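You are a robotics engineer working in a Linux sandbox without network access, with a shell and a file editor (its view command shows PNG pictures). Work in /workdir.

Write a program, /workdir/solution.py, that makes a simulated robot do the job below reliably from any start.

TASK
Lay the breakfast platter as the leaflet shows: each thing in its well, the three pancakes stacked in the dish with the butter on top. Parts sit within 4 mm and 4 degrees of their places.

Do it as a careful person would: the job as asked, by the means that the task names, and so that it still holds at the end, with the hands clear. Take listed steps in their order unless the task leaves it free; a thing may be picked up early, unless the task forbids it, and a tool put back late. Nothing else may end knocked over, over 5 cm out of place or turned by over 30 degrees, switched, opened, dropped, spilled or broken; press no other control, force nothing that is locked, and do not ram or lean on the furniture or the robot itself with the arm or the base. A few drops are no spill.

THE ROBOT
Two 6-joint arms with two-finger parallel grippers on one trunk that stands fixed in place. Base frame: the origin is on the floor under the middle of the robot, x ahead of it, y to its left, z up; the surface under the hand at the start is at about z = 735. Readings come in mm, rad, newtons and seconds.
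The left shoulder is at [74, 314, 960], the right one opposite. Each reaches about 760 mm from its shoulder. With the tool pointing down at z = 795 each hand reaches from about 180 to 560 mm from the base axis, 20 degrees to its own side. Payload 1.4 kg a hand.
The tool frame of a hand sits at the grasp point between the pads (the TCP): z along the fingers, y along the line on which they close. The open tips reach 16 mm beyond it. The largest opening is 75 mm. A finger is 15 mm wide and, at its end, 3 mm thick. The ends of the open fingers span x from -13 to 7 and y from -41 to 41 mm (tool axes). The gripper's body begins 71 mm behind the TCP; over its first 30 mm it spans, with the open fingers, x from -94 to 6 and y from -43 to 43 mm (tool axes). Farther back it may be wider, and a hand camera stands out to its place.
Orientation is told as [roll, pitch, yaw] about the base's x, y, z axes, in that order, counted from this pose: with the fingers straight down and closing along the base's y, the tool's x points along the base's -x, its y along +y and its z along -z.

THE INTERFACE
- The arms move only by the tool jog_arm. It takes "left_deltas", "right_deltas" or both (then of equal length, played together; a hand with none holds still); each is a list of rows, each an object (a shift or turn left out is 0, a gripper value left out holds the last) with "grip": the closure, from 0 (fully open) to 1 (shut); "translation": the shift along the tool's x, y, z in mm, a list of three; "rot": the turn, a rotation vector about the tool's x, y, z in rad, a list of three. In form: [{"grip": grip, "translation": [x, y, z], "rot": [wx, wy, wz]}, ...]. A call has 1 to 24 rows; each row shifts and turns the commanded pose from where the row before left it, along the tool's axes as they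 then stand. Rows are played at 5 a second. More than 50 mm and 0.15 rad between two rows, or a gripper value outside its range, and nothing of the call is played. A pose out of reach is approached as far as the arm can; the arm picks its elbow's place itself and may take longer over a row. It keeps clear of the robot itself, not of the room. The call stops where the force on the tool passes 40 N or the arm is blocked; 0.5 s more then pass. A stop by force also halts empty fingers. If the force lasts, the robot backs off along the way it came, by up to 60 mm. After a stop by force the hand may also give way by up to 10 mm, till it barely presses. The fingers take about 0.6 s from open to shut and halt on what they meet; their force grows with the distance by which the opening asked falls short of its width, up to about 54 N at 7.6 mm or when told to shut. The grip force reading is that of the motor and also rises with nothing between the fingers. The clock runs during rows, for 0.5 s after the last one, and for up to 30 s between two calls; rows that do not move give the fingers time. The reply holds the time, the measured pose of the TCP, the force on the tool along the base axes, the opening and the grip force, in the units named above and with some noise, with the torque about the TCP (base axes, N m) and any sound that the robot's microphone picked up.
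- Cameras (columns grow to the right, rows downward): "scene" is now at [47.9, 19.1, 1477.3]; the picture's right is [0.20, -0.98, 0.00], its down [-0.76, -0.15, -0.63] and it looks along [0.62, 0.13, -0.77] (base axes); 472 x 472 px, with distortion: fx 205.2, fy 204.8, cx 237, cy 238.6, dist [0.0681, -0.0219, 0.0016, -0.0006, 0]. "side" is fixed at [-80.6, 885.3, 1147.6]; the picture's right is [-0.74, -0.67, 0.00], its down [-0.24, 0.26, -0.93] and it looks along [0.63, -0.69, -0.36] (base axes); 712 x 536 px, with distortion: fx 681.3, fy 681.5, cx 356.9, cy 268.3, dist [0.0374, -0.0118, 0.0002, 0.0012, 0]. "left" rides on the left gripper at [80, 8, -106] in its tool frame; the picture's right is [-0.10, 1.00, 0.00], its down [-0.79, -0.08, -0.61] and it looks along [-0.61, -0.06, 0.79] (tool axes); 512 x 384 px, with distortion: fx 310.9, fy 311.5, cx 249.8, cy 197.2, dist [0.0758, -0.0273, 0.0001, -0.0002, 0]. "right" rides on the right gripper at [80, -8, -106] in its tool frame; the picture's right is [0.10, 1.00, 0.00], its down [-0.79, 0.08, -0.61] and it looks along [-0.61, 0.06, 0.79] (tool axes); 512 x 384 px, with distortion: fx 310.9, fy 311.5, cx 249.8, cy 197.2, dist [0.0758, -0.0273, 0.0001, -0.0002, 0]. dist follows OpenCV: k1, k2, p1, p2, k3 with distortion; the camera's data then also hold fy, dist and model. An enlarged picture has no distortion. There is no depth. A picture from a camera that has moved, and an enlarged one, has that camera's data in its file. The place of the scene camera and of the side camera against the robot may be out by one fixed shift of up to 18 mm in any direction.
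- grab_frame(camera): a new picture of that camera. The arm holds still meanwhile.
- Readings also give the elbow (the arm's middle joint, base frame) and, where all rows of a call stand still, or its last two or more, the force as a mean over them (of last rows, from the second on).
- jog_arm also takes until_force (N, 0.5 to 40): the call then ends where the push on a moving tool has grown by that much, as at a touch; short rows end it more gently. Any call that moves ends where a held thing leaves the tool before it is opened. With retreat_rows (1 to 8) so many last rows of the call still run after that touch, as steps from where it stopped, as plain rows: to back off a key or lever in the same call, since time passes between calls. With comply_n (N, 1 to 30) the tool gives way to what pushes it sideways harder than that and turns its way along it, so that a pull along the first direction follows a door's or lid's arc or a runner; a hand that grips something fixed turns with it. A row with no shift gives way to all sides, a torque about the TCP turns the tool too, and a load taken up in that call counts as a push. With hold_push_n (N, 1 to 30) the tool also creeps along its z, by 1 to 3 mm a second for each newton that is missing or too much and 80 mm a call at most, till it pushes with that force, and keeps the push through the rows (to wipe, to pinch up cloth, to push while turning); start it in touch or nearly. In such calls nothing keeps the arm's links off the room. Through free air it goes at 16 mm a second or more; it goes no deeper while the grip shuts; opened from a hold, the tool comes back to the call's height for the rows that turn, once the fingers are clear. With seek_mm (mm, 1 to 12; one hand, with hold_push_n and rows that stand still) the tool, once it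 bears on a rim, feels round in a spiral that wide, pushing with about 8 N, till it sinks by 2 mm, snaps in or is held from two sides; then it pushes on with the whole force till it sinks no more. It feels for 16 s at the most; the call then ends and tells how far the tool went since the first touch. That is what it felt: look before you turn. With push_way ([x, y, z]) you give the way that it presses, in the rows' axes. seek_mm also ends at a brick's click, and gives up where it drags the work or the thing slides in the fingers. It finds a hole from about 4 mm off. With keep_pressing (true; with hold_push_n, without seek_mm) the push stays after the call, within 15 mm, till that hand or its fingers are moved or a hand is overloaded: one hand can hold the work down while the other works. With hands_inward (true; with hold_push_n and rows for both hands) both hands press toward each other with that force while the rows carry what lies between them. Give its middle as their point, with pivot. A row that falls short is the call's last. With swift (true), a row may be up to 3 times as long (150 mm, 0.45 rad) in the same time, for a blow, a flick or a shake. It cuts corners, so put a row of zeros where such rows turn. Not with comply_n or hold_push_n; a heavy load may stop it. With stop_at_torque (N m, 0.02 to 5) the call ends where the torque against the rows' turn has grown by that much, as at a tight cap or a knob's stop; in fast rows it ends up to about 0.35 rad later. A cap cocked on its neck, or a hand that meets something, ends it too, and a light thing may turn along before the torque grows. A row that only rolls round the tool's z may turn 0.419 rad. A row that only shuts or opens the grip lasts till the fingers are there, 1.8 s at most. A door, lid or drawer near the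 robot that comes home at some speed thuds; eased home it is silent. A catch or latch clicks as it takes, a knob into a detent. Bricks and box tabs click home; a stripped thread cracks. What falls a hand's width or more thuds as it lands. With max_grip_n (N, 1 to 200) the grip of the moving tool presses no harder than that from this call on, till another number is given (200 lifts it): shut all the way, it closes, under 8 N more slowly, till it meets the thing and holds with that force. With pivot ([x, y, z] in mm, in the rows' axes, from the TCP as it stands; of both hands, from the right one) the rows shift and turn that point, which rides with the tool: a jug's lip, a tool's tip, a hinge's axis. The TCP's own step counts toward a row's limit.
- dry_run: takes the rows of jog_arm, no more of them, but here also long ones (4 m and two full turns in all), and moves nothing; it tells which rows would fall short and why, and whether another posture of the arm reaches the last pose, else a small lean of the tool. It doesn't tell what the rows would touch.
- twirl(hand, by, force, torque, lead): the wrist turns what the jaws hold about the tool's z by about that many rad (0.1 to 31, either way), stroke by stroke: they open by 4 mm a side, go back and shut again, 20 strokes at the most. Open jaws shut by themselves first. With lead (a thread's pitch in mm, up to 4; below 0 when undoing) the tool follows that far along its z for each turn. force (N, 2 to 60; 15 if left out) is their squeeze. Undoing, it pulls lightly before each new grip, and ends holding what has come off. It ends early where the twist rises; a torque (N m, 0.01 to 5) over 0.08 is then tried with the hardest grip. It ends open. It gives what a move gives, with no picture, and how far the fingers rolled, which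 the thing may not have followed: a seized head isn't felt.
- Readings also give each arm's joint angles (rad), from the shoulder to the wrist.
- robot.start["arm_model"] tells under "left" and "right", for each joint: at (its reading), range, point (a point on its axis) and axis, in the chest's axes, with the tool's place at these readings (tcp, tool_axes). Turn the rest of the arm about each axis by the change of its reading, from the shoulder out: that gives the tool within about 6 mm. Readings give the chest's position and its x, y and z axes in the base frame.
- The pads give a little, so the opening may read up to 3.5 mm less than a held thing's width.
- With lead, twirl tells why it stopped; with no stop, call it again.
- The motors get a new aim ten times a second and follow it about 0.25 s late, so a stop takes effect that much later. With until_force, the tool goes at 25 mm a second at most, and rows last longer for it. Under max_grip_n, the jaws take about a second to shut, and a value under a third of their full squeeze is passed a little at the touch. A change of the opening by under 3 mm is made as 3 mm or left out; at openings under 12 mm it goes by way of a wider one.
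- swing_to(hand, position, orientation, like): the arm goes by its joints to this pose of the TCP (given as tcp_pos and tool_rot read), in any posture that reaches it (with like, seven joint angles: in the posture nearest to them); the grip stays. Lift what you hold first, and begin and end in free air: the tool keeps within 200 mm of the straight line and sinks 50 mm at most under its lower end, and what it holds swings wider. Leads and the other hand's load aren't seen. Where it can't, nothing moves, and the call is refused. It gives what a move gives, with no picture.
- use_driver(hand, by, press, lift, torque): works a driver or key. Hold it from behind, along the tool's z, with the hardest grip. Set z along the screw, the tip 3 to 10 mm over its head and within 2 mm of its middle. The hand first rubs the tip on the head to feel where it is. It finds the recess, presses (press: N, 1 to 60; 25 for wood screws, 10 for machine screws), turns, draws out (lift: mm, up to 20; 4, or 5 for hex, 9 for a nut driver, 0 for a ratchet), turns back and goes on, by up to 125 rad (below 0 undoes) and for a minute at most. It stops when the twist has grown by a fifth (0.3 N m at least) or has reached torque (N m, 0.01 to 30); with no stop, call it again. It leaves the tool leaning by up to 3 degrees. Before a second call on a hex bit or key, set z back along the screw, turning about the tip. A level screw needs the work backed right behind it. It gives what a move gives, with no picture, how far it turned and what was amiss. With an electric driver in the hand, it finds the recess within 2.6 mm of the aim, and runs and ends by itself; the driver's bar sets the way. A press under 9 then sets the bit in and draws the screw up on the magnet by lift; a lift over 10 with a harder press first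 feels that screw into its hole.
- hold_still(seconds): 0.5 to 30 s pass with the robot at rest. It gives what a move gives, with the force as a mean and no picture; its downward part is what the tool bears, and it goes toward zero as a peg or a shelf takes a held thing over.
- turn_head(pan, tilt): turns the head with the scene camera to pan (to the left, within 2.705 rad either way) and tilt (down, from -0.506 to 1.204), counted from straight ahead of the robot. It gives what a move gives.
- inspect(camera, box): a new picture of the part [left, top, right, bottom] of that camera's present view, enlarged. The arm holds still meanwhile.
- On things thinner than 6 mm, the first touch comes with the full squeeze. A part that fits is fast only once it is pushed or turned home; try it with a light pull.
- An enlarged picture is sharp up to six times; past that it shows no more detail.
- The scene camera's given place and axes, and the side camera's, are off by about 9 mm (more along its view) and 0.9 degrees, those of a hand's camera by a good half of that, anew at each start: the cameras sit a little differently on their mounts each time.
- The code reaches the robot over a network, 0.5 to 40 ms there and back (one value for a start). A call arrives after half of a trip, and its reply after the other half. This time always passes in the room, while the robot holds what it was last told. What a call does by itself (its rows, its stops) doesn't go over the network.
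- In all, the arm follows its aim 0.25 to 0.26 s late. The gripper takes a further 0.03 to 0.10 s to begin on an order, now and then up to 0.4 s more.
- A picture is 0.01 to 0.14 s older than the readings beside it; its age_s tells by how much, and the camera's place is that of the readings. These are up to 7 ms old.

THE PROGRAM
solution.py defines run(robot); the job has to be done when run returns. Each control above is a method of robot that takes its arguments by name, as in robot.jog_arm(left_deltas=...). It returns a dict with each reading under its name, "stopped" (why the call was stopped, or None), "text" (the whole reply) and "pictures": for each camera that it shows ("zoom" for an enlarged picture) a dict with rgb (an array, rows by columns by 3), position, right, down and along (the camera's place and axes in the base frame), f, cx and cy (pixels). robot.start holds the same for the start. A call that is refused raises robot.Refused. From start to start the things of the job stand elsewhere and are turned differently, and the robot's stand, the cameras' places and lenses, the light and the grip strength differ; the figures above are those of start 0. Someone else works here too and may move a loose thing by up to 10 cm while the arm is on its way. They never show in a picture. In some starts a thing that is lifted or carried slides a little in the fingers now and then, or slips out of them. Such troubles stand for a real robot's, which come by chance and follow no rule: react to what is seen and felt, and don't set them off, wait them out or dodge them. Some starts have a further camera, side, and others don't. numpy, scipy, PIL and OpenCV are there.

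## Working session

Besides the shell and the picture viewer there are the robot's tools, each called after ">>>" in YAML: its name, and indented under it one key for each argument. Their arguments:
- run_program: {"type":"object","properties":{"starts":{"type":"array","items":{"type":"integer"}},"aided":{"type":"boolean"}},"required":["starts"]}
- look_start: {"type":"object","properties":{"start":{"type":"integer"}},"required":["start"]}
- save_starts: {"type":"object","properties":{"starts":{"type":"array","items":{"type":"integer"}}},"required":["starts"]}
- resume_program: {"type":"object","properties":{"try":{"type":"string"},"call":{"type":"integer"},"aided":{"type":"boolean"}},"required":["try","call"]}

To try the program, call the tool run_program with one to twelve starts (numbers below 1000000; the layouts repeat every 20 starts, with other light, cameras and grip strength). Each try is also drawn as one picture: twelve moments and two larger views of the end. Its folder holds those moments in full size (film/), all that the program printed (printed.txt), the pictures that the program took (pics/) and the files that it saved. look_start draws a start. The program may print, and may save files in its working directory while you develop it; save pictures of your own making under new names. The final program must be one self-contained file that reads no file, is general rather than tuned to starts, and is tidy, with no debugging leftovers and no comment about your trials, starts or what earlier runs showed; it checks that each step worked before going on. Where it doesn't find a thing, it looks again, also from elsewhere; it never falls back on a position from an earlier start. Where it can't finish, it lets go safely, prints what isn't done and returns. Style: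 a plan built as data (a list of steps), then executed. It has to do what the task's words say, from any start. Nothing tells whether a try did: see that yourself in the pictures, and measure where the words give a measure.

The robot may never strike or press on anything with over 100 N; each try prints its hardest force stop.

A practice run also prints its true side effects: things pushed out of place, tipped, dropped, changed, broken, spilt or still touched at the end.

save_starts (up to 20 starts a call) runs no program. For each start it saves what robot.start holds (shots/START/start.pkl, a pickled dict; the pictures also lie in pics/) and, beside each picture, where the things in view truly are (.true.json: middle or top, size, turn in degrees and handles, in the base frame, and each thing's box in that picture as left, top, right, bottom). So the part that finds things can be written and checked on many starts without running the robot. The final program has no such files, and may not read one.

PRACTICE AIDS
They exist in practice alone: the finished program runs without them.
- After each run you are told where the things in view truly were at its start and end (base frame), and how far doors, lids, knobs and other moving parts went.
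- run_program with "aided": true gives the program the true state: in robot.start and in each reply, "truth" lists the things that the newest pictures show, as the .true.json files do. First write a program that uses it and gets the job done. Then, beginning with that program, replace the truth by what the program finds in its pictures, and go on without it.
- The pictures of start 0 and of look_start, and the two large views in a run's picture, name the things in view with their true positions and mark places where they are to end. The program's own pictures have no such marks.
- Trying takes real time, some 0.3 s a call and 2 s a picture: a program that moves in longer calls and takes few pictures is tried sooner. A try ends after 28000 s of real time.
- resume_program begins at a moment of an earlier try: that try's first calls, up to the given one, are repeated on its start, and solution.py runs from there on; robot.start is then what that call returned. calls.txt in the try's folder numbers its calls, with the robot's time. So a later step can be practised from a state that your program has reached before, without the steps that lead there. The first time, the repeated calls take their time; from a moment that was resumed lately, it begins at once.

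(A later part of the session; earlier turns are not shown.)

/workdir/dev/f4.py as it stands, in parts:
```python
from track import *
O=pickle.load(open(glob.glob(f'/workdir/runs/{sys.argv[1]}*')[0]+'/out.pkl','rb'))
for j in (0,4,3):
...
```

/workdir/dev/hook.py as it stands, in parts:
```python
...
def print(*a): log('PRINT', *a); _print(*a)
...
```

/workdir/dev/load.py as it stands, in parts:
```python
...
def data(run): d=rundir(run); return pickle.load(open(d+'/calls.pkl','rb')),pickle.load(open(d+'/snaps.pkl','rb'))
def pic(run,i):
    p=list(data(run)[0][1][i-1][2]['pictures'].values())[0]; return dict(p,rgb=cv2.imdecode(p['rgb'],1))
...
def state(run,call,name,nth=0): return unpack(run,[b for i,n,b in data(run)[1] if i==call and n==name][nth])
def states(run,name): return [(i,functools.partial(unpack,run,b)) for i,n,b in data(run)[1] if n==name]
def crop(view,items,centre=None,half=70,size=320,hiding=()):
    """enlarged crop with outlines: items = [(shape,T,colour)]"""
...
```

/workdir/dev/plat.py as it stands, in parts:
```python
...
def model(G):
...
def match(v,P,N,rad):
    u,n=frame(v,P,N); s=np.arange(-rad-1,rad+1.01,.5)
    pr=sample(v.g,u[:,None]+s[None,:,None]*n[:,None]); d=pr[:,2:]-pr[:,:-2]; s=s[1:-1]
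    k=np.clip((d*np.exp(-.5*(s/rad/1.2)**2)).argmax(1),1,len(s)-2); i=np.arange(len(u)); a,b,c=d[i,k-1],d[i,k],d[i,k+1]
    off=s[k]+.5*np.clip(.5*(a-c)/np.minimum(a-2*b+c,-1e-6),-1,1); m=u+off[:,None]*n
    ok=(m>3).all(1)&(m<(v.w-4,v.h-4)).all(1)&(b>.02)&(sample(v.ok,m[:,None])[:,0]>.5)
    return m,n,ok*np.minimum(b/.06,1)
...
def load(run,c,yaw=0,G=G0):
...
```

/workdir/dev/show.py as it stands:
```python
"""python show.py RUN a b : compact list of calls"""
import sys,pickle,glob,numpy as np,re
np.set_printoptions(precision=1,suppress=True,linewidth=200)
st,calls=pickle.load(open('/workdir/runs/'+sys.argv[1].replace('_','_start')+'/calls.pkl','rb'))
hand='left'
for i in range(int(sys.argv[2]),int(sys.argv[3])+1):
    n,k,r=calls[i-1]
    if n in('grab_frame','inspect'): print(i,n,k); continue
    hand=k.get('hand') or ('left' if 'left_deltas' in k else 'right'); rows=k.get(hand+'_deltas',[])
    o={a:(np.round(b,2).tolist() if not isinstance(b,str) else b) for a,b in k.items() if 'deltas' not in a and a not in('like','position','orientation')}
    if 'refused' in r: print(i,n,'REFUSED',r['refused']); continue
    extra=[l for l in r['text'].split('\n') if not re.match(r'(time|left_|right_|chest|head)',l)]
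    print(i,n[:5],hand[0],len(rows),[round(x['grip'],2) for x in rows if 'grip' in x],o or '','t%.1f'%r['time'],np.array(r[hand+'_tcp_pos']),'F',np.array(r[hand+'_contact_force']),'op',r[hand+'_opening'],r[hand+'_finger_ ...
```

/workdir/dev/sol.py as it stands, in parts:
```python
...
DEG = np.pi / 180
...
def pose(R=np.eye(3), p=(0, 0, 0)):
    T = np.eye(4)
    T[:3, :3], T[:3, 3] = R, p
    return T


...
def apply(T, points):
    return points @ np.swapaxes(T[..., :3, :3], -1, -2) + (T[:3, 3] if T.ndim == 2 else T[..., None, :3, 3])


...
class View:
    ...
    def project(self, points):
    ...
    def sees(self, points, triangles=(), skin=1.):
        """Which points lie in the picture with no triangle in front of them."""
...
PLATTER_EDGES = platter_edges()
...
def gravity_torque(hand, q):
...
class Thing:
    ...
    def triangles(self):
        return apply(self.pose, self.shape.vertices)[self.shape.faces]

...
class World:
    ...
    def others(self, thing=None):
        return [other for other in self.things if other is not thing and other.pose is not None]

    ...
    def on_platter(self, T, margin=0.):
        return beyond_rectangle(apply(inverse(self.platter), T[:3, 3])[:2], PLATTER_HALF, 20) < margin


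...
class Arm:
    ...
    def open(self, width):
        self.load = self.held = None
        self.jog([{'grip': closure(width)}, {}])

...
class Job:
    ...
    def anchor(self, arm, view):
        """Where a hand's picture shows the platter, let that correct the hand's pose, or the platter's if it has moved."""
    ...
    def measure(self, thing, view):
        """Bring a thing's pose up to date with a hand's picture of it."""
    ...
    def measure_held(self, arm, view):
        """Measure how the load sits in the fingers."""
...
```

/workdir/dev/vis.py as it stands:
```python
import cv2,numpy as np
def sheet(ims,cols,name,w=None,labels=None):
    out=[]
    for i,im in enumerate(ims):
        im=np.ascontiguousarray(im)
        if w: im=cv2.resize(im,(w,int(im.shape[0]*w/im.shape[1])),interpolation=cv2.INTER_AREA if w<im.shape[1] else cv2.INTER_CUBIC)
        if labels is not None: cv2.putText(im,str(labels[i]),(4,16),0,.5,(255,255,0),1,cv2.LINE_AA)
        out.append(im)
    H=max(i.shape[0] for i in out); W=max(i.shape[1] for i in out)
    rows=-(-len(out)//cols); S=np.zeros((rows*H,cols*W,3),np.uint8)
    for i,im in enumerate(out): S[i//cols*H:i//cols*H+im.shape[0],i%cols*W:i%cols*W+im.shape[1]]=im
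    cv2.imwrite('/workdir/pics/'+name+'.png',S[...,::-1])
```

```bash
cd /workdir && sed -i "s#glob.glob(f'/workdir/runs/{sys.argv\[1\]}\*')\[0\]#'/workdir/runs/'+sys.argv[1].replace('_','_start')#" dev/show.py && python dev/show.py 017_1 404 404 | cut -c1-500; python dev/show.py 017_1 493 515 | cut -c1-220; cat > /tmp/a.py <<'E'
import sys; sys.path.insert(0,'/workdir/dev')
from load import *
run='017_1'
ims=[];lab=[]
for i,nm in [(122,'measure_held'),(177,'measure_held'),(212,'measure_held'),(492,'measure_held')]:
    job,(arm,view)=state(run,i,nm)
    T0=arm.load.pose.copy(); job.measure_held(arm,view)
    ims+=[crop(view,[(arm.load.shape,T0,(0,255,0)),(arm.load.shape,arm.load.pose,(255,0,255))],half=50,size=400)]; lab.append(str(i))
job,(arm,view)=state('017_18',282,'measure_held'); T0=arm.load.pose.copy(); job.measure_held(arm,view)
ims+=[crop(view,[(arm.load.shape,T0,(0,255,0)),(arm.load.shape,arm.load.pose,(255,0,255))],half=30,size=400)]; lab.append('282')
for i in (318,):
    job,(th,view)=state(run,i,'measure'); T0=th.pose.copy(); job.measure(th,view)
    ims+=[crop(view,[(th.shape,T0,(0,255,0)),(th.shape,th.pose,(255,0,255))],half=50,size=400)]; lab.append(str(i))
job,(th,view)=state('017_18',635,'measure'); T0=job.world.platter@th.seat; job.measure(th,view)
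ims+=[crop(view,[(th.shape,T0,(0,255,0)),(th.shape,th.pose,(255,0,255))],half=70,size=400)]; lab.append('635')
ims.append(cv2.resize(pic(run,515)['rgb'],(400,400))); lab.append('515')
vis.sheet(ims,4,'a',labels=lab)
E
python /tmp/a.py
```

```text
404 jog_a l 8 [0.41]  t637.5 [239.6 273.3 813.3] F [0.2 0.2 1. ] op 57.2 0.1 left hand out of reach, approached as far as the arm can: row 1 (row 1: the arm would meet the robot's body; short by 4.0 mm and 0.017 rad) left joints allow a turn about the tool's z of: [3.84, -0.175]
493 jog_a r 5 []  t757.0 [497.2 -19.1 791.5] F [ 3.2  2.  -0.5] op 41.2 28.9 right joints allow a turn about the tool's z of: [0.175, -0.524]
494 jog_a r 1 []  t757.7 [492.9 -19.4 786.7] F [-8.  -5.6  3.5] op 41.2 28.4 right joints allow a turn about the tool's z of: [0.175, -0.524]
495 jog_a r 1 []  t758.5 [492.5 -18.7 787.5] F [-7.3 -4.4  0.2] op 41.2 28.0 right joints allow a turn about the tool's z of: [0.175, -0.524]
496 jog_a r 1 []  t759.2 [491.7 -16.8 788.1] F [-9.1 -5.1 -0.8] op 41.2 28.3 right joints allow a turn about the tool's z of: [0.175, -0.524]
497 jog_a r 1 []  t759.9 [494.6 -14.5 792.3] F [-8.3 -4.1  0.1] op 41.2 27.7 right joints allow a turn about the tool's z of: [0.175, -0.349]
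498 jog_a r 1 []  t760.6 [492.5 -15.  786.7] F [-4.2 -2.5  2.7] op 41.2 27.8 right joints allow a turn about the tool's z of: [0.175, -0.524]
499 jog_a r 1 []  t761.4 [489.2 -15.2 786.7] F [-7.9 -3.6 -1.4] op 41.2 28.2 right joints allow a turn about the tool's z of: [0.175, -0.349]
500 jog_a r 1 []  t762.1 [492.4 -12.9 789.7] F [-6.2 -3.3 -1.5] op 41.2 28.3 right joints allow a turn about the tool's z of: [0.175, -0.349]
501 jog_a r 1 []  t762.8 [494.4 -12.8 793.2] F [-8.7 -3.9 -1.3] op 41.2 28.1 right joints allow a turn about the tool's z of: [0.175, -0.349]
502 jog_a r 1 []  t763.5 [492.2 -14.4 787.2] F [-4.5 -1.7  1.7] op 41.2 28.7 right joints allow a turn about the tool's z of: [0.175, -0.349]
503 jog_a r 1 []  t764.3 [492.4 -13.  786.9] F [-7.9 -4.5  3.9] op 41.2 28.1 right joints allow a turn about the tool's z of: [0.175, -0.349]
504 jog_a r 1 []  t765.1 [492.8 -13.3 786.5] F [-7.4 -4.3  6.7] op 41.2 28.5 right joints allow a turn about the tool's z of: [0.175, -0.349]
505 jog_a r 1 []  t765.8 [493.  -13.  786.4] F [-9.4 -5.8  6.5] op 41.2 28.1 right joints allow a turn about the tool's z of: [0.175, -0.349]
506 jog_a r 1 []  t766.5 [493.1 -13.  786.4] F [-9.6 -5.2  7.7] op 41.2 28.0 right joints allow a turn about the tool's z of: [0.175, -0.349]
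507 jog_a r 1 []  t767.2 [493.3 -12.8 786.5] F [-9.5 -5.9  6.8] op 41.2 28.1 right joints allow a turn about the tool's z of: [0.175, -0.175]
508 jog_a r 1 []  t768.0 [493.4 -12.8 786.6] F [-9.  -6.2  7. ] op 41.2 28.3 right joints allow a turn about the tool's z of: [0.175, -0.175]
509 jog_a r 1 []  t768.7 [493.7 -12.4 786.6] F [-8.9 -5.4  7. ] op 41.2 28.6 right joints allow a turn about the tool's z of: [0.175, -0.175]
510 jog_a r 2 [] {'hold_push_n': 6, 'seek_mm': 4, 'push_way': [-0.06, 0.08, 1.0]} t785.4 [495.5 -15.7 785.8] F [3.2 1.3 5.3] op 41.2 27.9 right joints allow a turn about the tool's z of: [0.175, -0.524] the right tool we
511 swing r 0 [] {'hand': 'right'} t786.2 [495.5 -14.  787.2] F [1.  0.3 1.2] op 41.2 28.0 
512 jog_a r 2 [0.23]  t787.3 [495.4 -14.1 787.3] F [-0.4  0.1  0.5] op 57.4 0.1 right joints allow a turn about the tool's z of: [0.175, -0.349]
513 jog_a r 8 []  t789.5 [495.3 -14.5 838.5] F [-1.  -0.7 -2.6] op 57.4 0.0 right joints allow a turn about the tool's z of: [0.175, -0.175]
514 jog_a r 2 [0.0]  t790.6 [497.2 -13.7 846.5] F [-2.7 -2.  -1.8] op 75.0 0.0 right joints allow a turn about the tool's z of: [0.175, -0.175]
515 grab_frame {'camera': 'right'}
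```

View /workdir/pics/a.png

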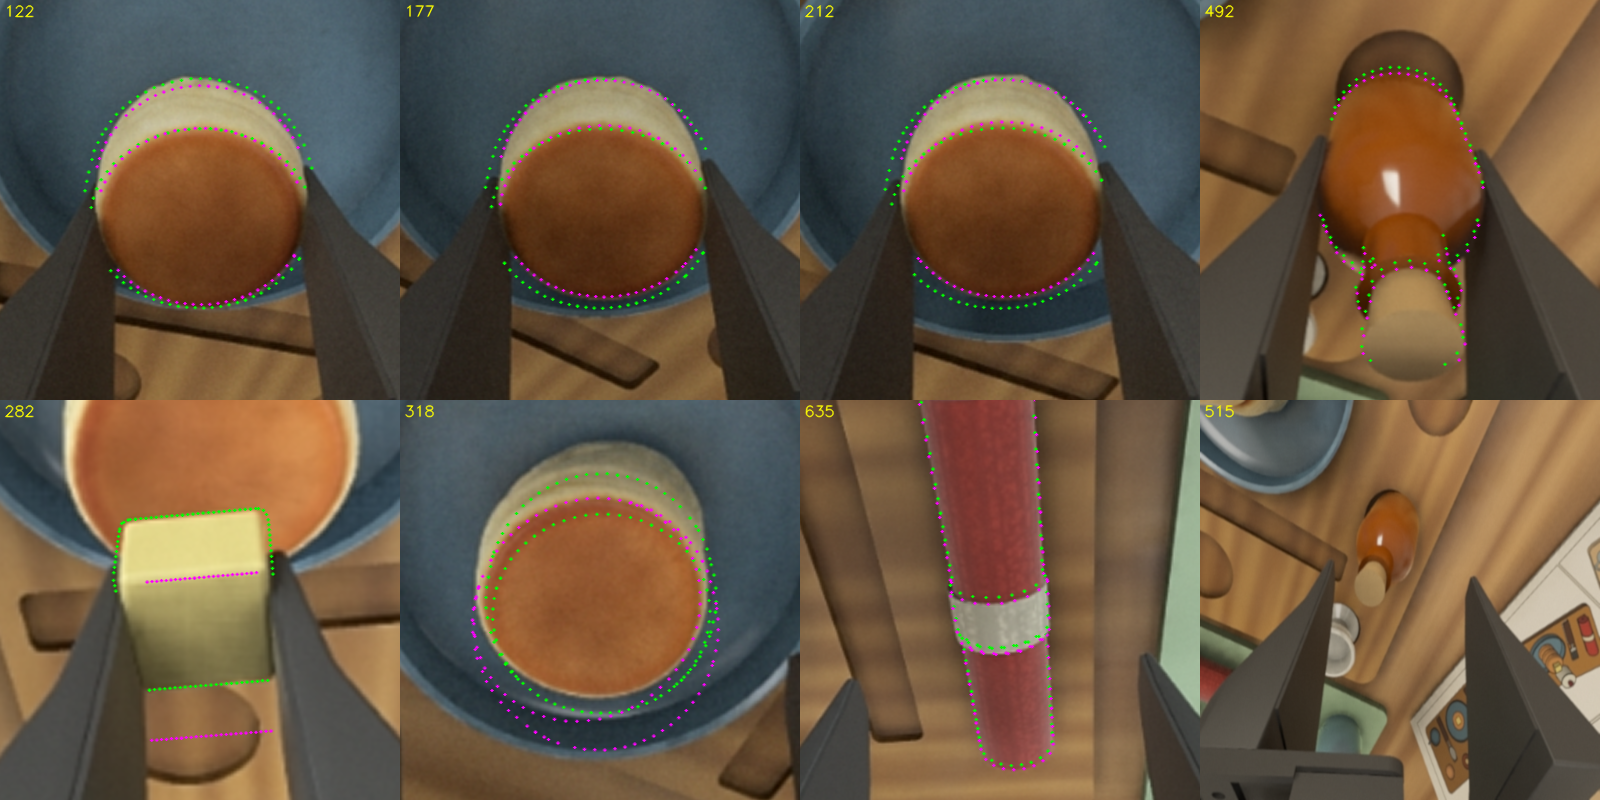

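```bash
cd /workdir && python - <<'E'
import pickle,re
for s in (1,18,2,3):
    st,calls=pickle.load(open(f'runs/017_start{s}/calls.pkl','rb'))
    for i,(n,k,r) in enumerate(calls,1):
        t=r.get('text','')
        ex=[l for l in t.split('\n') if not re.match(r'(time|left_|right_|chest|head|left joints|right joints)',l) and l.strip()]
        if n in('jog_arm','swing_to') and (ex or r.get('stopped') or 'refused' in r): print(s,i,n,r.get('stopped'),r.get('refused',''),' '.join(ex)[:250])
E
grep -h "^\[[0-9]*\] \(down\|seek\|error\|PRINT\)" runs/017_start2/log.txt | cut -c1-100 | paste -sd'|' | cut -c1-5000
```

```text
1 99 jog_arm stopped in row 2 (left hand): it sank and bears again, or is held from two sides; the commanded pose is now the measured one  the left tool went since the first touch: [-6.7, 2.2, -5.8] stopped in row 2 (left hand): it sank and bears again, or is held from two sides; the commanded pose is now the measured one
1 404 jog_arm None  left hand out of reach, approached as far as the arm can: row 1 (row 1: the arm would meet the robot's body; short by 4.0 mm and 0.017 rad)
1 409 jog_arm None  left hand out of reach, approached as far as the arm can: row 1 (row 1: the arm would meet the robot's body; short by 2.0 mm and 0.07 rad)
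1 413 jog_arm None  left hand out of reach, approached as far as the arm can: row 5 (row 5: the arm would meet the robot's body; short by 4.0 mm and 0.07 rad)
1 510 jog_arm None  the right tool went since the first touch: [0.4, 0.2, -0.9]
1 684 jog_arm None  the left tool went since the first touch: [0.1, 0.0, -0.3]
1 721 jog_arm None  the right tool went since the first touch: [0.0, -0.8, -0.2]
1 755 jog_arm None  the right tool went since the first touch: [-0.3, -0.6, -0.1]
1 771 jog_arm stopped in row 1 (right hand): the held thing left the tool; the commanded pose is now the measured one  stopped in row 1 (right hand): the held thing left the tool; the commanded pose is now the measured one
1 857 jog_arm None  right hand out of reach, approached as far as the arm can: row 6 (row 6: joint 4 at its end (1 is at the shoulder); short by 11.0 mm and 0.017 rad)
18 285 jog_arm None  the left forearm leant on something, up to 9 N
18 287 jog_arm None  the left forearm leant on something, up to 15 N
18 288 jog_arm None  the left forearm leant on something, up to 14 N
18 289 jog_arm None  the left forearm leant on something, up to 8 N
18 290 jog_arm None  the left forearm leant on something, up to 5 N
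18 854 jog_arm None  right hand out of reach, approached as far as the arm can: row 13 (row 13: the arm would meet the robot's body; short by 11.0 mm and 0.0 rad)
18 855 swing_to None it found no way there; nothing moved 
2 360 jog_arm None  the right tool went since the first touch: [0.4, -0.5, 0.0]
2 504 jog_arm stopped in row 7 (right hand): the held thing left the tool; the commanded pose is now the measured one  stopped in row 7 (right hand): the held thing left the tool; the commanded pose is now the measured one
2 1345 jog_arm None  right hand out of reach, approached as far as the arm can: row 9 (row 9: the arm would meet the robot's body; short by 1.0 mm and 0.07 rad)
3 97 jog_arm None  the left tool went since the first touch: [-0.1, -0.5, 0.0]
3 541 jog_arm stopped in row 5 (right hand): the held thing left the tool; the commanded pose is now the measured one  stopped in row 5 (right hand): the held thing left the tool; the commanded pose is now the measured one
3 954 jog_arm None  right hand out of reach, approached as far as the arm can: row 5 (row 5: the arm would meet the robot's body; short by 4.0 mm and 0.0 rad)
3 1173 jog_arm None  right hand out of reach, approached as far as the arm can: row 7 (row 7: the arm would meet the robot's body; short by 5.0 mm and 0.0 rad)
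[87] down [-0.9 -0.7 -0.5]|[92] error dish [0.9 0.9 0.1] 0.20|[109] down [ 0.2  0.2 -0.8]|[114] error pancake [ 1.8  4.6 -1.2] 0.60|[137] down [ 0.1 -0.7 -1.1]|[142] error pancake [-1.5  6.2 -0. ] 0.03|[167] down [-0.5 -0.8  0.6]|[172] error pancake [-3.9  0.2 -0.2] 0.02|[195] down [ 0.6 -0.3 -0.5]|[200] error pancake [-4.   1.9 -0.1] 0.03|[228] down [ 0.4 -0.2 -0.2]|[233] error pancake [-5.6  1.6 -0. ] 0.03|[256] down [ 0.2 -0.3 -0.4]|[261] error pancake [-5.2  1.7  0. ] 0.04|[289] down [-0.1  0.5 -0.7]|[294] error pancake [-5.7 -1.  -0. ] 0.04|[319] down [-0.7  0.7 -0.8]|[324] error egg cup [1.4 0.9 0. ] 0.49|[359] down [ 2.4  1.5 -3.7]|[361] seek [ 0.2 -0.3 -4.3] 514.80|[365] error cruet [ 0.6 -0.3 -0.3] 0.40|[398] down [ 0.   0.3 -1.6]|[403] error pot [ 0.1  0.9 -0. ] 0.06|[447] down [-1.1  0.1 -1.9]|[459] error egg [-122.7   -9.1  -33.7] 99.95|[479] down [-0.5 -0.1 -0.4]|[489] error egg [-130.8   -4.1  -33.8] 106.69|[504] PRINT egg: the right arm stopped: stopped in row 7 (right hand): the held thing left the tool;|[546] down [ 0.3 -0.9 -0.7]|[556] error egg [-121.6   -8.5  -34.5] 107.72|[588] down [-0.7  0.1 -1.3]|[598] error egg [-127.9   -1.1  -33.9] 108.21|[629] down [ 0.2  0.2 -1.7]|[638] error egg [-127.    -2.4  -33.8] 101.37|[665] down [ 0.   0.2 -0.6]|[676] error egg [-128.1   -3.   -34.9] 98.35|[703] down [ 1.1  0.3 -0. ]|[708] error lid [1.1 1.4 0. ] 2.79|[742] down [-0.5 -0.6 -0.3]|[754] error cup [ 169.  -124.8   -1.9] 95.56|[790] down [-11.4   8.9 -10.9]|[805] error cup [ 169.  -124.5   -1.9] 95.27|[829] down [ 0.7  0.4 -1.2]|[842] error cup [ 169.  -124.5   -1.9] 95.27|[867] down [ 0.3 -0.3 -0.9]|[879] error cup [ 169.  -124.5   -1.9] 95.27|[902] down [ 0.4 -0.3  0. ]|[914] error cup [ 169.  -124.5   -1.9] 95.27|[937] down [ 0.6  0.2 -1.2]|[950] error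 cup [ 169.  -124.5   -1.9] 95.27|[988] down [ 0.2 -0.2 -1. ]|[1001] error cup [ 169.  -124.5   -1.9] 95.27|[1039] down [-0.2 -0.5 -4.1]|[1044] error napkin [0.5 2.1 7.2] 0.71|[1080] down [-1.5 -0.4 -2.9]|[1085] error napkin [ 2.8 -0.5  3.5] 2.53|[1120] down [-1.2 -0.2 -2.9]|[1125] error napkin [1.6 0.6 4.4] 1.27|[1158] down [-0.9 -0.4 -3. ]|[1163] error napkin [1.  1.3 3.8] 1.57|[1196] down [-1.3 -0.6 -3.2]|[1201] error napkin [0.2 1.4 6.1] 0.66|[1229] down [-1.8 -0.1 -2.8]|[1234] error napkin [ 2.7 -0.1  3.9] 1.75|[1270] down [-1.2 -0.  -2.7]|[1275] error napkin [1.2 0.1 4.5] 1.02|[1303] down [ 0.1 -1.  -1. ]|[1308] error spoon [-1.3  0.2  0.1] 0.50|[1338] down [-0.6  0.  -1.5]|[1343] error fork [-137.1 -313.9    7.6] 88.99|[1345] PRINT fork: the right arm stopped: out of reach|[1390] down [-0.3 -0.5 -1.3]|[1395] error fork [-3.9  1.3  5.8] 0.70|[1426] down [ 0.  -0.  -0.1]|[1431] error fork [-6.1  0.9  8.5] 2.56|[1444] PRINT fork: the fingers did not close on the fork as expected|[1477] down [-0.9 -2.4 -2.5]|[1482] error fork [-5.1  0.1  4.9] 2.16|[1518] down [-0.1  0.2 -2.3]|[1523] error fork [5.  0.1 0. ] 0.72
```

```bash
cd /workdir && grep -v "cal \|  free\|  seat\|anchor " runs/017_start2/log.txt | awk -F'[][]' '$2>403 && $2<600' | cut -c1-150; grep -h "^\[[0-9]*\] \(down\|seek\|error\|PRINT\)" runs/017_start3/log.txt | cut -c1-80 | paste -sd'|' | cut -c1-3800
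```

```text
[408] measure egg p[608.4 180.8 755.3] z[ 0.92 -0.11 -0.38] g0.96 m0.99,0.94 s1.00,1.00
[410] measure egg p[608.4 180.6 754.4] z[ 0.92 -0.12 -0.38] g0.96 m0.99,0.93,0.94 s1.00,1.00,1.00
[412] measure egg p[608.4 180.4 755.5] z[ 0.93 -0.12 -0.36] g0.97 m0.95,0.96,1.00 s1.00,1.00,1.00
[415] measure egg p[608.4 180.4 755. ] z[ 0.92 -0.15 -0.35] g0.99 m0.98,1.00,1.00 s1.00,1.00,1.00
[429] pick egg left 6.51 False tilt 15.92 open 64.60 miss [ 4.2 -1.  -0.4] opening 40.80 12.90
[432] held egg p[377.9 -83.1 787.2] z[ 0.01 -1.   -0.07] g0.54 m0.91 s0.76 [-1.3 -0.   1.8] [ 0.   2.8 -0. ]
[440] above [-0.4 -0.3 -0.6]
[447] down [-1.1  0.1 -1.9]
[449] opened 16 [0.3 0.1 0. ]
[452] measure egg p[377.7 -93.1 765.5] z[-0.   -0.99 -0.13] g0.94 m0.94 s1.00
[455] measure egg p[377.4 -93.1 766.4] z[-0.   -0.99 -0.15] g0.91 m0.95,0.87 s1.00,1.00
[459] measure egg p[378.6 -92.9 766.3] z[ 0.02 -0.98 -0.17] g0.91 m0.95,0.88,0.91 s1.00,1.00,1.00
[459] error egg [-122.7   -9.1  -33.7] 99.95
[461] measure egg p[378.1 -93.4 766.4] z[ 0.03 -0.98 -0.18] g0.85 m0.87,0.91,0.75 s1.00,1.00,1.00
[468] pick egg right 5.29 False tilt 3.68 open 64.60 miss [ 0.6 -0.  -0.2] opening 41.30 7.00
[471] held egg p[377.2 -87.1 793.6] z[-0.87  0.49  0.03] g0.94 m0.94 s0.76 [-1.   0.4  1.3] [ 0.   1.9 -0.2]
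[475] above [-0.6 -0.2 -0.4]
[479] down [-0.5 -0.1 -0.4]
[481] opened 16 [ 0.2  0.2 -0.1]
[484] measure egg p[371.  -86.9 766.9] z[-0.84  0.5  -0.22] g0.66 m0.66 s1.00
[487] measure egg p[371.9 -87.8 765.8] z[-0.81  0.5  -0.3 ] g0.76 m0.67,0.85 s1.00,1.00
[489] measure egg p[370.6 -87.9 766.2] z[-0.82  0.5  -0.29] g0.79 m0.67,0.83,0.85 s1.00,1.00,1.00
[489] error egg [-130.8   -4.1  -33.8] 106.69
[492] measure egg p[371.4 -87.2 766.7] z[-0.82  0.49 -0.28] g0.78 m0.83,0.85,0.68 s1.00,1.00,1.00
[502] pick egg right 3.34 True tilt 43.03 open 64.60 miss [-0.7 -0.3 -1.2] opening 40.80 9.50
[503] cannot put egg
[504] PRINT egg: the right arm stopped: stopped in row 7 (right hand): the held thing left the tool; the commanded pose is now the measured one
[515] spot egg [ 460.4 -100.8  774.8] 0.92
[518] measure egg p[ 463.2 -101.9  770.8] z[ 0.92  0.28 -0.29] g0.93 m0.92,0.95 s1.00,1.00
[523] measure egg p[ 462.7 -101.6  769.7] z[ 0.91  0.29 -0.29] g0.94 m0.92,0.96,0.96 s1.00,1.00,0.56
[525] measure egg p[ 463.  -101.8  770.8] z[ 0.92  0.26 -0.3 ] g0.97 m0.95,0.95,1.00 s1.00,0.57,0.86
[529] measure egg p[ 462.6 -101.8  770.7] z[ 0.92  0.27 -0.27] g0.97 m0.97,0.99,0.96 s0.57,0.86,1.00
[537] pick egg right 5.26 False tilt 1.01 open 64.60 miss [ 0.4 -0.3 -1. ] opening 40.80 7.30
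[540] held egg p[375.6 -90.2 792.8] z[ 0.5  -0.86 -0.04] g0.89 m0.89 s0.80 [-2.   0.6  2.3] [-0.1  2.  -0.1]
[544] above [-0.5 -0.5 -1.2]
[546] down [ 0.3 -0.9 -0.7]
[548] opened 16 [-0.   0.2 -0.1]
[551] measure egg p[379.  -92.  764.8] z[ 0.49 -0.83 -0.27] g0.92 m0.92 s1.00
[554] measure egg p[379.  -93.  765.1] z[ 0.47 -0.83 -0.29] g0.80 m0.92,0.67 s1.00,1.00
[556] measure egg p[379.7 -92.3 765.5] z[ 0.48 -0.82 -0.3 ] g0.84 m0.92,0.68,0.92 s1.00,1.00,1.00
[556] error egg [-121.6   -8.5  -34.5] 107.72
[558] measure egg p[379.6 -92.7 765.7] z[ 0.48 -0.82 -0.32] g0.78 m0.68,0.92,0.75 s1.00,1.00,1.00
[568] pick egg right 5.58 False tilt 11.34 open 64.60 miss [ 0.2 -0.4 -1.3] opening 41.10 11.60
[572] held egg p[375.3 -87.7 795.9] z[-0.87  0.49 -0.01] g0.93 m0.93 s0.77 [-0.4  0.4  0.7] [-0.   0.1 -0.4]
[581] above [-0.3 -0.4 -1.3]
[588] down [-0.7  0.1 -1.3]
[590] opened 16 [ 0.2 -0.4  0. ]
[593] measure egg p[373.7 -84.2 767. ] z[-0.84  0.5  -0.24] g0.66 m0.66 s1.00
[596] measure egg p[374.7 -84.8 765.6] z[-0.8   0.5  -0.32] g0.78 m0.66,0.90 s1.00,1.00
[598] measure egg p[373.4 -84.8 766.1] z[-0.81  0.5  -0.31] g0.82 m0.67,0.90,0.88 s1.00,1.00,1.00
[598] error egg [-127.9   -1.1  -33.9] 108.21
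[96] down [ 6.5 -4.1 -3.9]|[98] seek [ 6.5 -3.1 -3. ] 244.20|[102] error dish [-6.   2.2  4.4] 1.05|[131] down [ 0.6  0.2 -1.9]|[136] error dish [-0.3  1.3  0.3] 0.29|[164] down [-0.6 -0.8 -1. ]|[169] error pancake [-2.8 -3.6 -0.3] 0.02|[202] down [-1.2 -1.  -1.1]|[207] error pancake [-0.8 -2.  -0.3] 0.04|[240] down [ 1.6  0.4 -0.1]|[245] error pancake [ 1.9  0.  14.8] 50.35|[257] PRINT pancake: the pancake is not where it was|[277] PRINT pancake: the pancake is not where it was|[297] PRINT pancake: the pancake is not where it was|[317] PRINT pancake: the pancake is not where it was|[335] PRINT pancake: the pancake is not where it was|[362] PRINT pancake: the fingers did not close on the pancake as expected|[394] down [ 1.7  0.5 -0.6]|[399] error egg cup [-0.3 -0.3 -0.1] 0.25|[432] down [ 0.1 -0.1 -1.7]|[437] error cruet [-0.5  0.1 -0.2] 0.36|[461] down [ 0.7  0.2 -0.4]|[466] error pot [-0.3 -0.2  0. ] 0.30|[511] down [-0.9  0.2  0.1]|[524] error egg [-123.8  -10.1  -34.8] 101.91|[541] PRINT egg: the right arm stopped: stopped in row 5 (right hand): the held |[584] down [ 0.1 -0.1 -1.1]|[597] error egg [-188.7  162.4  -33.7] 108.34|[603] PRINT egg: the egg is not where it was|[622] PRINT egg: no way to move the egg|[655] PRINT egg: the egg is not where it was|[675] PRINT egg: the egg is not where it was|[701] down [1.4 1.3 0.7]|[706] error lid [ 0.3 -0.8  0.7] 2.90|[724] down [ 0.7  1.4 -0.3]|[729] error cup [-0.1 -0.2  0.1] 0.13|[768] down [-2.2  0.8 -2.1]|[773] error napkin [-1.2 -1.5  5.1] 1.82|[800] down [ 0.3 -0.5 -1.1]|[805] error napkin [-0.7  0.   4.6] 1.42|[841] down [ 1.6  0.3 -0.8]|[846] error napkin [-0.8 -0.3  4.4] 1.38|[873] down [ 0.4  0.1 -1.8]|[878] error napkin [-0.3  1.9  4.6] 1.67|[911] down [ 1.4  0.7 -0.8]|[916] error napkin [-0.4 -1.5  4.4] 1.65|[945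] down [ 0.6  0.8 -1.5]|[950] error napkin [1.2 0.7 2.3] 1.23|[954] PRINT spoon: the right arm stopped: out of reach|[977] down [ 0.5  0.2 -0.2]|[982] error spoon [  11.7 -281.    -2.5] 0.65|[1008] down [-1.  -2.2 -2.4]|[1013] error spoon [-5.9 -0.9  7.9] 1.01|[1050] down [-1.2  1.5 -3.1]|[1055] error spoon [-6.9 -2.7  7. ] 4.38|[1090] down [-3.9  0.6 -6. ]|[1095] error spoon [11.3  0.3 -0. ] 1.26|[1107] PRINT spoon: the fingers did not close on the spoon as expected|[1122] PRINT spoon: the fingers did not close on the spoon as expected|[1161] down [ 0.5  0.3 -0.8]|[1166] error fork [ -50.1 -401.4   -1. ] 3.80|[1173] PRINT fork: the right arm stopped: out of reach|[1198] down [ 0.1  0.3 -1.4]|[1203] error fork [ -78.5 -364.4   -1.6] 30.66|[1229] down [ 0.2  0.2 -0.9]|[1234] error fork [-7.7  1.   7.1] 5.07|[1248] PRINT fork: the fingers did not close on the fork as expected|[1265] PRINT fork: the fingers did not close on the fork as expected|[1280] PRINT fork: the fingers did not close on the fork as expected
```

```bash
cd /workdir && cat > /tmp/a.py <<'E'
import sys; sys.path.insert(0,'/workdir/dev')
from load import *
ims=[];lab=[]
run='017_2'
n=0
for i,f in states(run,'measure_held'):
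    job,(arm,view)=f()
    if arm.load.kind!='egg' or n>3: continue
    n+=1
    T0=arm.load.pose.copy(); job.measure_held(arm,view)
    ec=[t for t in job.world.things if t.kind=='egg cup'][0]
    ims+=[crop(view,[(arm.load.shape,T0,(0,255,0)),(arm.load.shape,arm.load.pose,(255,0,255)),(ec.shape,ec.pose,(0,255,255))],half=60,size=400)]; lab.append(str(i))
for run,i in (('017_2',452),('017_1',726),('017_1',760),('017_1',762)):
    job,(th,view)=state(run,i,'measure'); T0=th.pose.copy()
    try: job.measure(th,view); T1=th.pose
    except Trouble: T1=T0
    ims+=[crop(view,[(th.shape,T0,(0,255,0)),(th.shape,T1,(255,0,255))],half=80,size=400)]; lab.append(str(i))
vis.sheet(ims,4,'a',labels=lab)
E
python /tmp/a.py
```

```text
(no output)
```

View /workdir/pics/a.png

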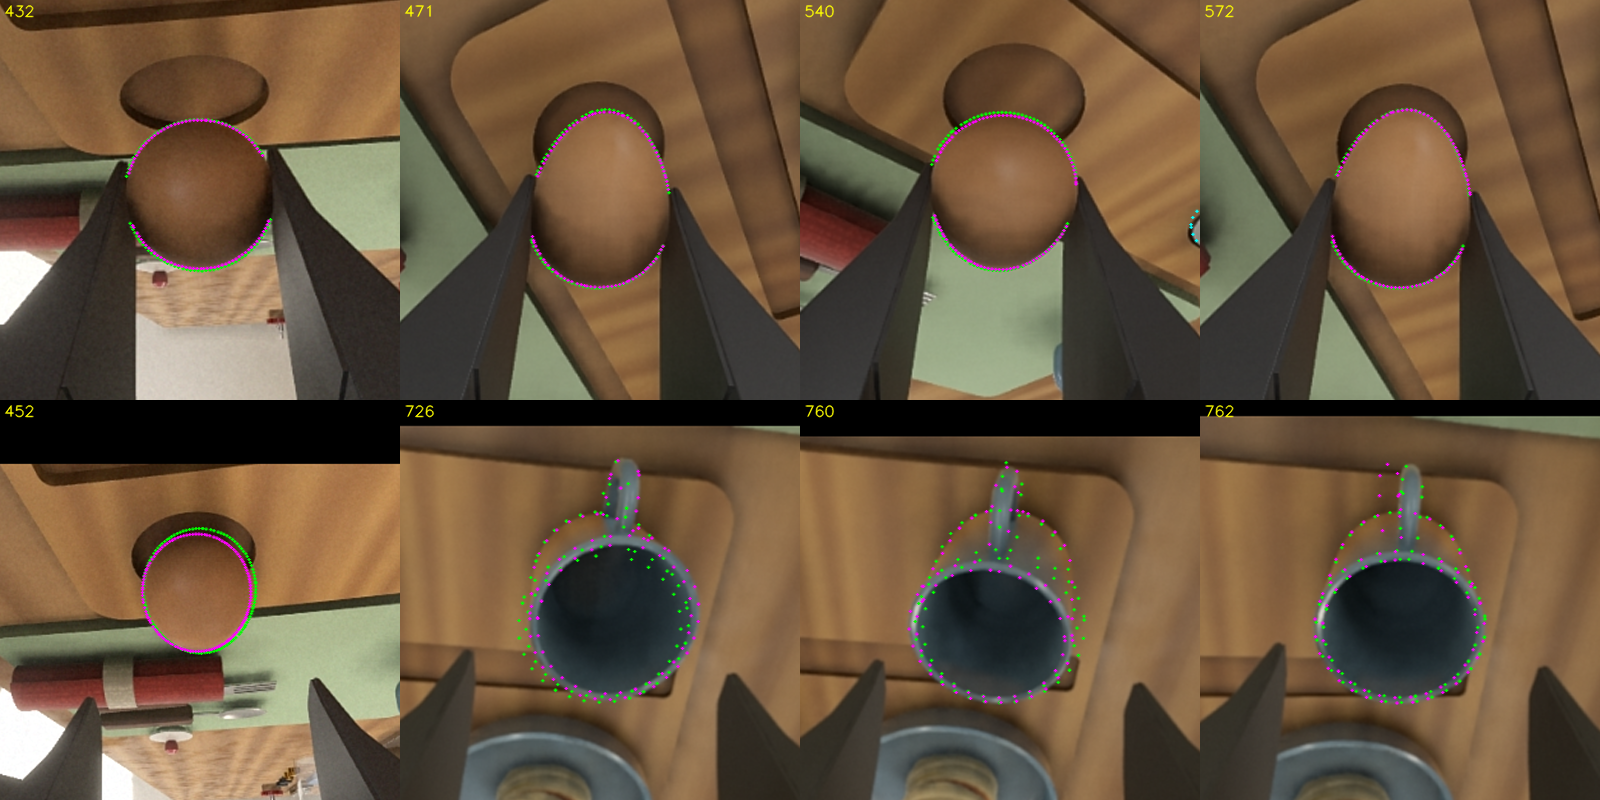

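```bash
cd /workdir && python dev/show.py 017_1 761 791 | sed 's/right joints allow.*//' | cut -c1-200; python dev/show.py 017_1 711 722 | sed 's/right joints allow.*//' | cut -c1-200; grep "^\[7[0-9][0-9]\]" runs/017_start1/log.txt | grep "anchor\|above" | cut -c1-120
```

```text
761 jog_a r 4 [0.0]  t1204.9 [ 357.1 -113.9  851.9] F [-5.3 -3.7  0.5] op 73.7 0.2 
762 grab_frame {'camera': 'right'}
763 jog_a r 3 [0.0]  t1206.8 [ 353.4 -117.2  848.1] F [-1.2 -2.1  0.9] op 73.7 0.0 
764 jog_a r 1 []  t1207.6 [ 353.9 -115.6  847.7] F [ 0.  -0.7  1.3] op 73.7 0.2 
765 jog_a r 1 []  t1208.3 [ 352.9 -113.3  847.6] F [-0.2 -1.1  0.5] op 73.7 0.1 
766 jog_a r 7 []  t1210.2 [ 354.3 -116.7  799.6] F [0.3 1.3 3. ] op 73.7 0.8 
767 jog_a r 1 []  t1210.9 [ 354.2 -116.2  799.5] F [-0.1  0.3  3.6] op 73.7 0.8 
768 jog_a r 1 []  t1211.7 [ 354.2 -115.1  799.5] F [ 1.1 -0.6  4. ] op 73.7 0.8 
769 jog_a r 1 []  t1212.4 [ 354.6 -113.3  799.1] F [3.  1.5 4. ] op 74.3 3.2 
770 jog_a r 1 []  t1213.1 [ 354.1 -112.5  799. ] F [ 1.5 -0.7  3.6] op 74.1 2.8 
771 jog_a r 2 [1.0] {'max_grip_n': 30} t1216.5 [ 344.1 -106.8  799. ] F [-0.7 -0.7  2.9] op 7.4 42.0 
772 jog_a r 1 []  t1217.2 [ 344.1 -106.8  799.1] F [-0.6 -0.5  0.9] op 7.4 41.7 
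773 jog_a r 2 [0.71]  t1218.1 [ 344.1 -107.1  799.1] F [-1.3 -0.3  0. ] op 21.5 0.0 
774 jog_a r 8 []  t1220.2 [ 340.7 -110.5  861.5] F [ 0.3  1.  -2.5] op 21.5 0.0 
775 jog_a r 10 [0.0]  t1223.1 [ 351.4 -113.5  855. ] F [-5.2 -3.3  0.4] op 74.7 0.0 
776 grab_frame {'camera': 'right'}
777 jog_a r 7 [0.0]  t1225.9 [ 349.4 -117.5  824. ] F [0.  1.4 3.4] op 74.7 0.2 
778 jog_a r 1 []  t1226.7 [ 349.9 -118.6  823.8] F [-2.4 -1.   3.7] op 74.7 0.0 
779 jog_a r 1 []  t1227.4 [ 350.1 -118.4  823.6] F [-2.  -0.8  3.7] op 74.7 0.3 
780 jog_a r 1 []  t1228.1 [ 350.2 -118.5  823.5] F [-1.5 -0.3  3.4] op 74.7 0.0 
781 jog_a r 5 []  t1229.6 [ 360.1 -123.8  812.1] F [ 0.6 -0.3  4.9] op 74.9 0.1 
782 jog_a r 1 []  t1230.3 [ 351.8 -121.2  798.7] F [ 0.7 -0.9  1.9] op 74.7 0.2 
783 jog_a r 1 []  t1231.0 [ 348.7 -115.2  796.4] F [-1.9 -3.   1. ] op 74.7 0.0 
784 jog_a r 1 []  t1231.8 [ 353.4 -111.7  798. ] F [-0.5 -0.6 -1.1] op 74.7 0.0 
785 jog_a r 1 []  t1232.5 [ 356.8 -109.8  797.3] F [ 0.6  0.4 -1.1] op 74.7 0.0 
786 jog_a r 1 []  t1233.2 [ 354.1 -111.8  798.6] F [ 0.5  0.5 -1. ] op 74.7 0.1 
787 jog_a r 1 []  t1233.9 [ 353.8 -112.8  798.7] F [ 0.4  0.  -0.9] op 74.7 0.0 
788 jog_a r 1 []  t1234.7 [ 354.4 -113.7  799. ] F [ 1.3  0.4 -0.4] op 74.7 0.1 
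789 jog_a r 2 [1.0] {'max_grip_n': 30} t1236.8 [ 355.  -114.5  799.1] F [ 1.2 -0.3 -0.4] op 50.5 26.1 
790 jog_a r 1 []  t1237.5 [ 355.  -114.5  799.1] F [ 1.3  0.5 -0.3] op 50.5 26.4 
791 jog_a r 2 [0.14]  t1238.6 [ 355.2 -114.7  799.1] F [ 1.3  1.1 -0.8] op 64.6 0.0 
711 jog_a r 4 []  t1126.5 [ 353.1 -114.3  803.4] F [ 0.3 -0.8  1.3] op 57.6 28.7 
712 jog_a r 1 []  t1127.2 [ 354.5 -114.2  802.4] F [-1.5  0.1  0.9] op 57.6 29.1 
713 jog_a r 1 []  t1127.9 [ 355.4 -114.5  802.1] F [-1.7 -1.5  1.7] op 57.6 28.9 
714 jog_a r 1 []  t1128.6 [ 356.7 -113.3  798.5] F [-0.4 -0.6  1.4] op 57.6 28.6 
715 jog_a r 1 []  t1129.4 [ 356.5 -113.2  797.3] F [-0.2  1.   3.8] op 57.6 29.1 
716 jog_a r 1 []  t1130.1 [ 356.5 -113.2  797.2] F [-1.1 -0.1  5.2] op 57.6 28.6 
717 jog_a r 1 []  t1130.8 [ 356.6 -113.4  797.1] F [-0.5  2.   6.5] op 57.6 29.0 
718 jog_a r 1 []  t1131.5 [ 356.6 -113.5  797. ] F [-2.5  0.3  7.2] op 57.6 29.1 
719 jog_a r 1 []  t1132.2 [ 356.6 -113.6  796.9] F [-1.5  2.3  8.7] op 57.6 28.8 
720 jog_a r 1 []  t1133.0 [ 356.6 -113.6  796.8] F [-0.1  2.5 10.3] op 57.6 28.5 
721 jog_a r 2 [] {'hold_push_n': 6, 'seek_mm': 4, 'push_way': [-0.05, -0.02, 1.0]} t1149.7 [ 355.8 -113.   796.8] F [-4.2 -2.9  7. ] op 57.6 28.9 
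722 swing r 0 [] {'hand': 'right'} t1150.4 [ 356.1 -113.2  797.3] F [-0.2 -0.1  1.2] op 57.6 28.9 
[710] anchor [1.4 1.1 0.9] [-0. -0.  0.] 0.76 0.12
[713] above [ 0.4  0.  -0.8]
[726] anchor [-2.  -1.1 -0.9] [ 0.  -0.   0.1] 0.83 0.17
[728] anchor [1.  0.6 0.3] [ 0.  -0.   0.1] 0.81 0.20
[740] anchor [-2.4 -1.3 -0.8] [ 0.   0.  -0.1] 0.70 0.13
[747] above [-0.2 -0.1  0.6]
[760] anchor [3.  0.8 0.5] [-0. -0.  0.] 0.78 0.20
[762] anchor [-1.5 -0.9  0. ] [-0. -0.  0.] 0.82 0.13
[776] anchor [-0.2 -0.9 -0.3] [-0. -0.  0.] 0.98 0.12
[797] anchor [ 0.2 -0.8  0.1] [0. 0. 0.] 0.95 0.05
```

```bash
cd /workdir && cat > /tmp/a.py <<'E'
import sys; sys.path.insert(0,'/workdir/dev')
from load import *
run='017_1'
ids=[740,760,762,776,797,809]
vis.sheet([pic(run,i)['rgb'] for i in ids],3,'a',labels=[str(i) for i in ids])
(st,calls),sn=data(run)
for i in (754,756,761,763,766,770,771,780,781,788):
    r=calls[i-1][2]; print(i,r['right_tcp_pos'],r['right_tool_rot'],r['right_joint angles'],r['right_ft_torque'])
E
python /tmp/a.py
```

```text
754 [351.1, -116.4, 797.2] [-0.028, -0.017, 1.513] [0.661, 0.553, 0.0, 1.878, 0.679, 1.576, -0.852] [-0.08, 0.25, 0.0]
756 [351.0, -116.9, 798.2] [-0.026, -0.035, 1.502] [0.653, 0.541, 0.0, 1.89, 0.668, 1.562, -0.848] [-0.05, -0.02, 0.0]
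761 [357.1, -113.9, 851.9] [0.106, 0.106, 1.534] [0.66, 0.634, 0.0, 1.534, 1.124, 1.583, -0.867] [0.09, -0.04, -0.05]
763 [353.4, -117.2, 848.1] [0.113, 0.119, 1.541] [0.663, 0.634, 0.0, 1.553, 1.119, 1.59, -0.869] [0.04, 0.05, -0.04]
766 [354.3, -116.7, 799.6] [0.098, 0.129, 1.546] [0.67, 0.716, 0.0, 1.628, 0.956, 1.606, -0.866] [-0.05, 0.01, 0.0]
770 [354.1, -112.5, 799.0] [0.101, 0.11, 1.545] [0.672, 0.714, 0.0, 1.628, 0.948, 1.588, -0.866] [-0.07, 0.01, 0.0]
771 [344.1, -106.8, 799.0] [0.15, 0.075, 1.536] [0.675, 0.71, 0.0, 1.63, 0.963, 1.531, -0.859] [0.08, -0.17, 0.03]
780 [350.2, -118.5, 823.5] [0.038, 0.176, 1.003] [0.621, 0.726, 0.0, 1.515, 1.079, 1.6, -0.375] [-0.04, -0.03, -0.06]
781 [360.1, -123.8, 812.1] [-0.007, 0.164, 0.993] [0.609, 0.737, 0.0, 1.539, 1.014, 1.639, -0.379] [-0.05, -0.05, -0.05]
788 [354.4, -113.7, 799.0] [0.044, 0.145, 1.004] [0.618, 0.764, 0.0, 1.545, 0.984, 1.585, -0.38] [0.08, 0.0, -0.07]
```

View /workdir/pics/a.png

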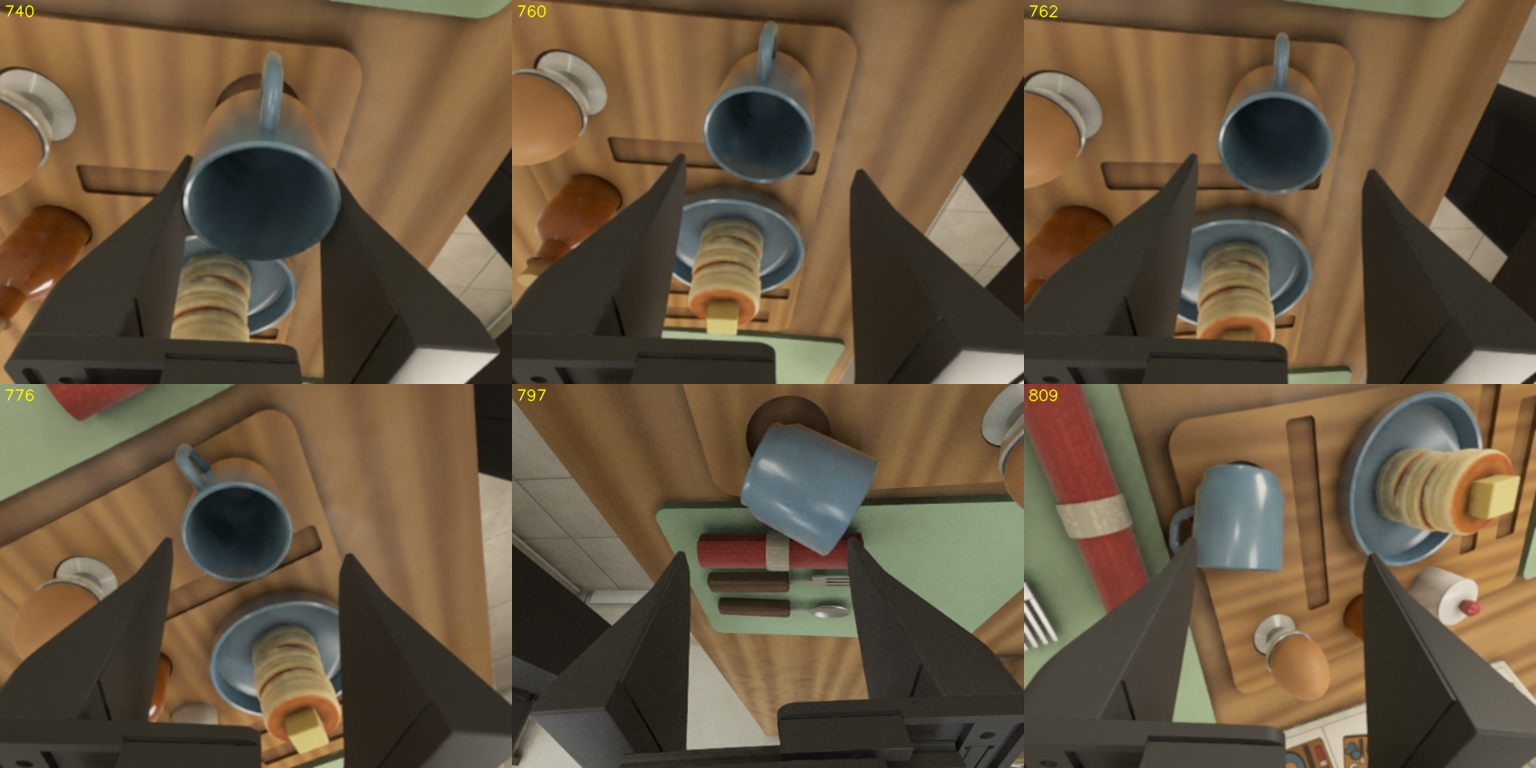

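```bash
cd /workdir && cat > /tmp/a.py <<'E'
import sys; sys.path.insert(0,'/workdir/dev')
from load import *
run='017_1'
ims=[]
for i in (710,740):
    job,(arm,view)=state(run,i,'anchor')
    print(i,'drive',np.round((arm.aim-arm.q)*1000),'q',arm.q, 'grav',gravity_torque(arm.hand,arm.q))
    w=job.world; P=apply(w.platter,PLATTER_EDGES[0])
    hiding = view.blockers + [t.triangles() for t in w.others() if w.on_platter(t.pose, 60)]
    seen=view.sees(P,hiding)
    im=cv2.resize(view.rgb,None,fx=2,fy=2,interpolation=cv2.INTER_CUBIC)[:500,:800].copy()
    for p in view.project(P[seen]): cv2.circle(im,(int(p[0]*8+2),int(p[1]*8+2)),5,(0,255,0),-1,cv2.LINE_AA,2)
    job.anchor(arm,view)
    for p in view.project(P[seen]): cv2.circle(im,(int(p[0]*8+2),int(p[1]*8+2)),5,(255,0,255),-1,cv2.LINE_AA,2)
    ims.append(im)
print(np.round(arm.model.values[4]/DEG,3))
vis.sheet(ims,2,'a')
E
python /tmp/a.py
```

```text
710 drive [  5. -44.  18. -11.   9. -18.] q [ 0.67  0.56  1.78  0.83  1.6  -0.85] grav [ 0.    8.43  4.1  -0.07 -0.06 -0.  ]
740 drive [  5.  16. -21.  21.   3. -18.] q [ 0.67  0.55  1.78  0.83  1.6  -0.85] grav [ 0.    8.37  4.13 -0.06 -0.06  0.  ]
[-0.21 -0.05 -0.   -0.05 -0.11 -0.15]
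```

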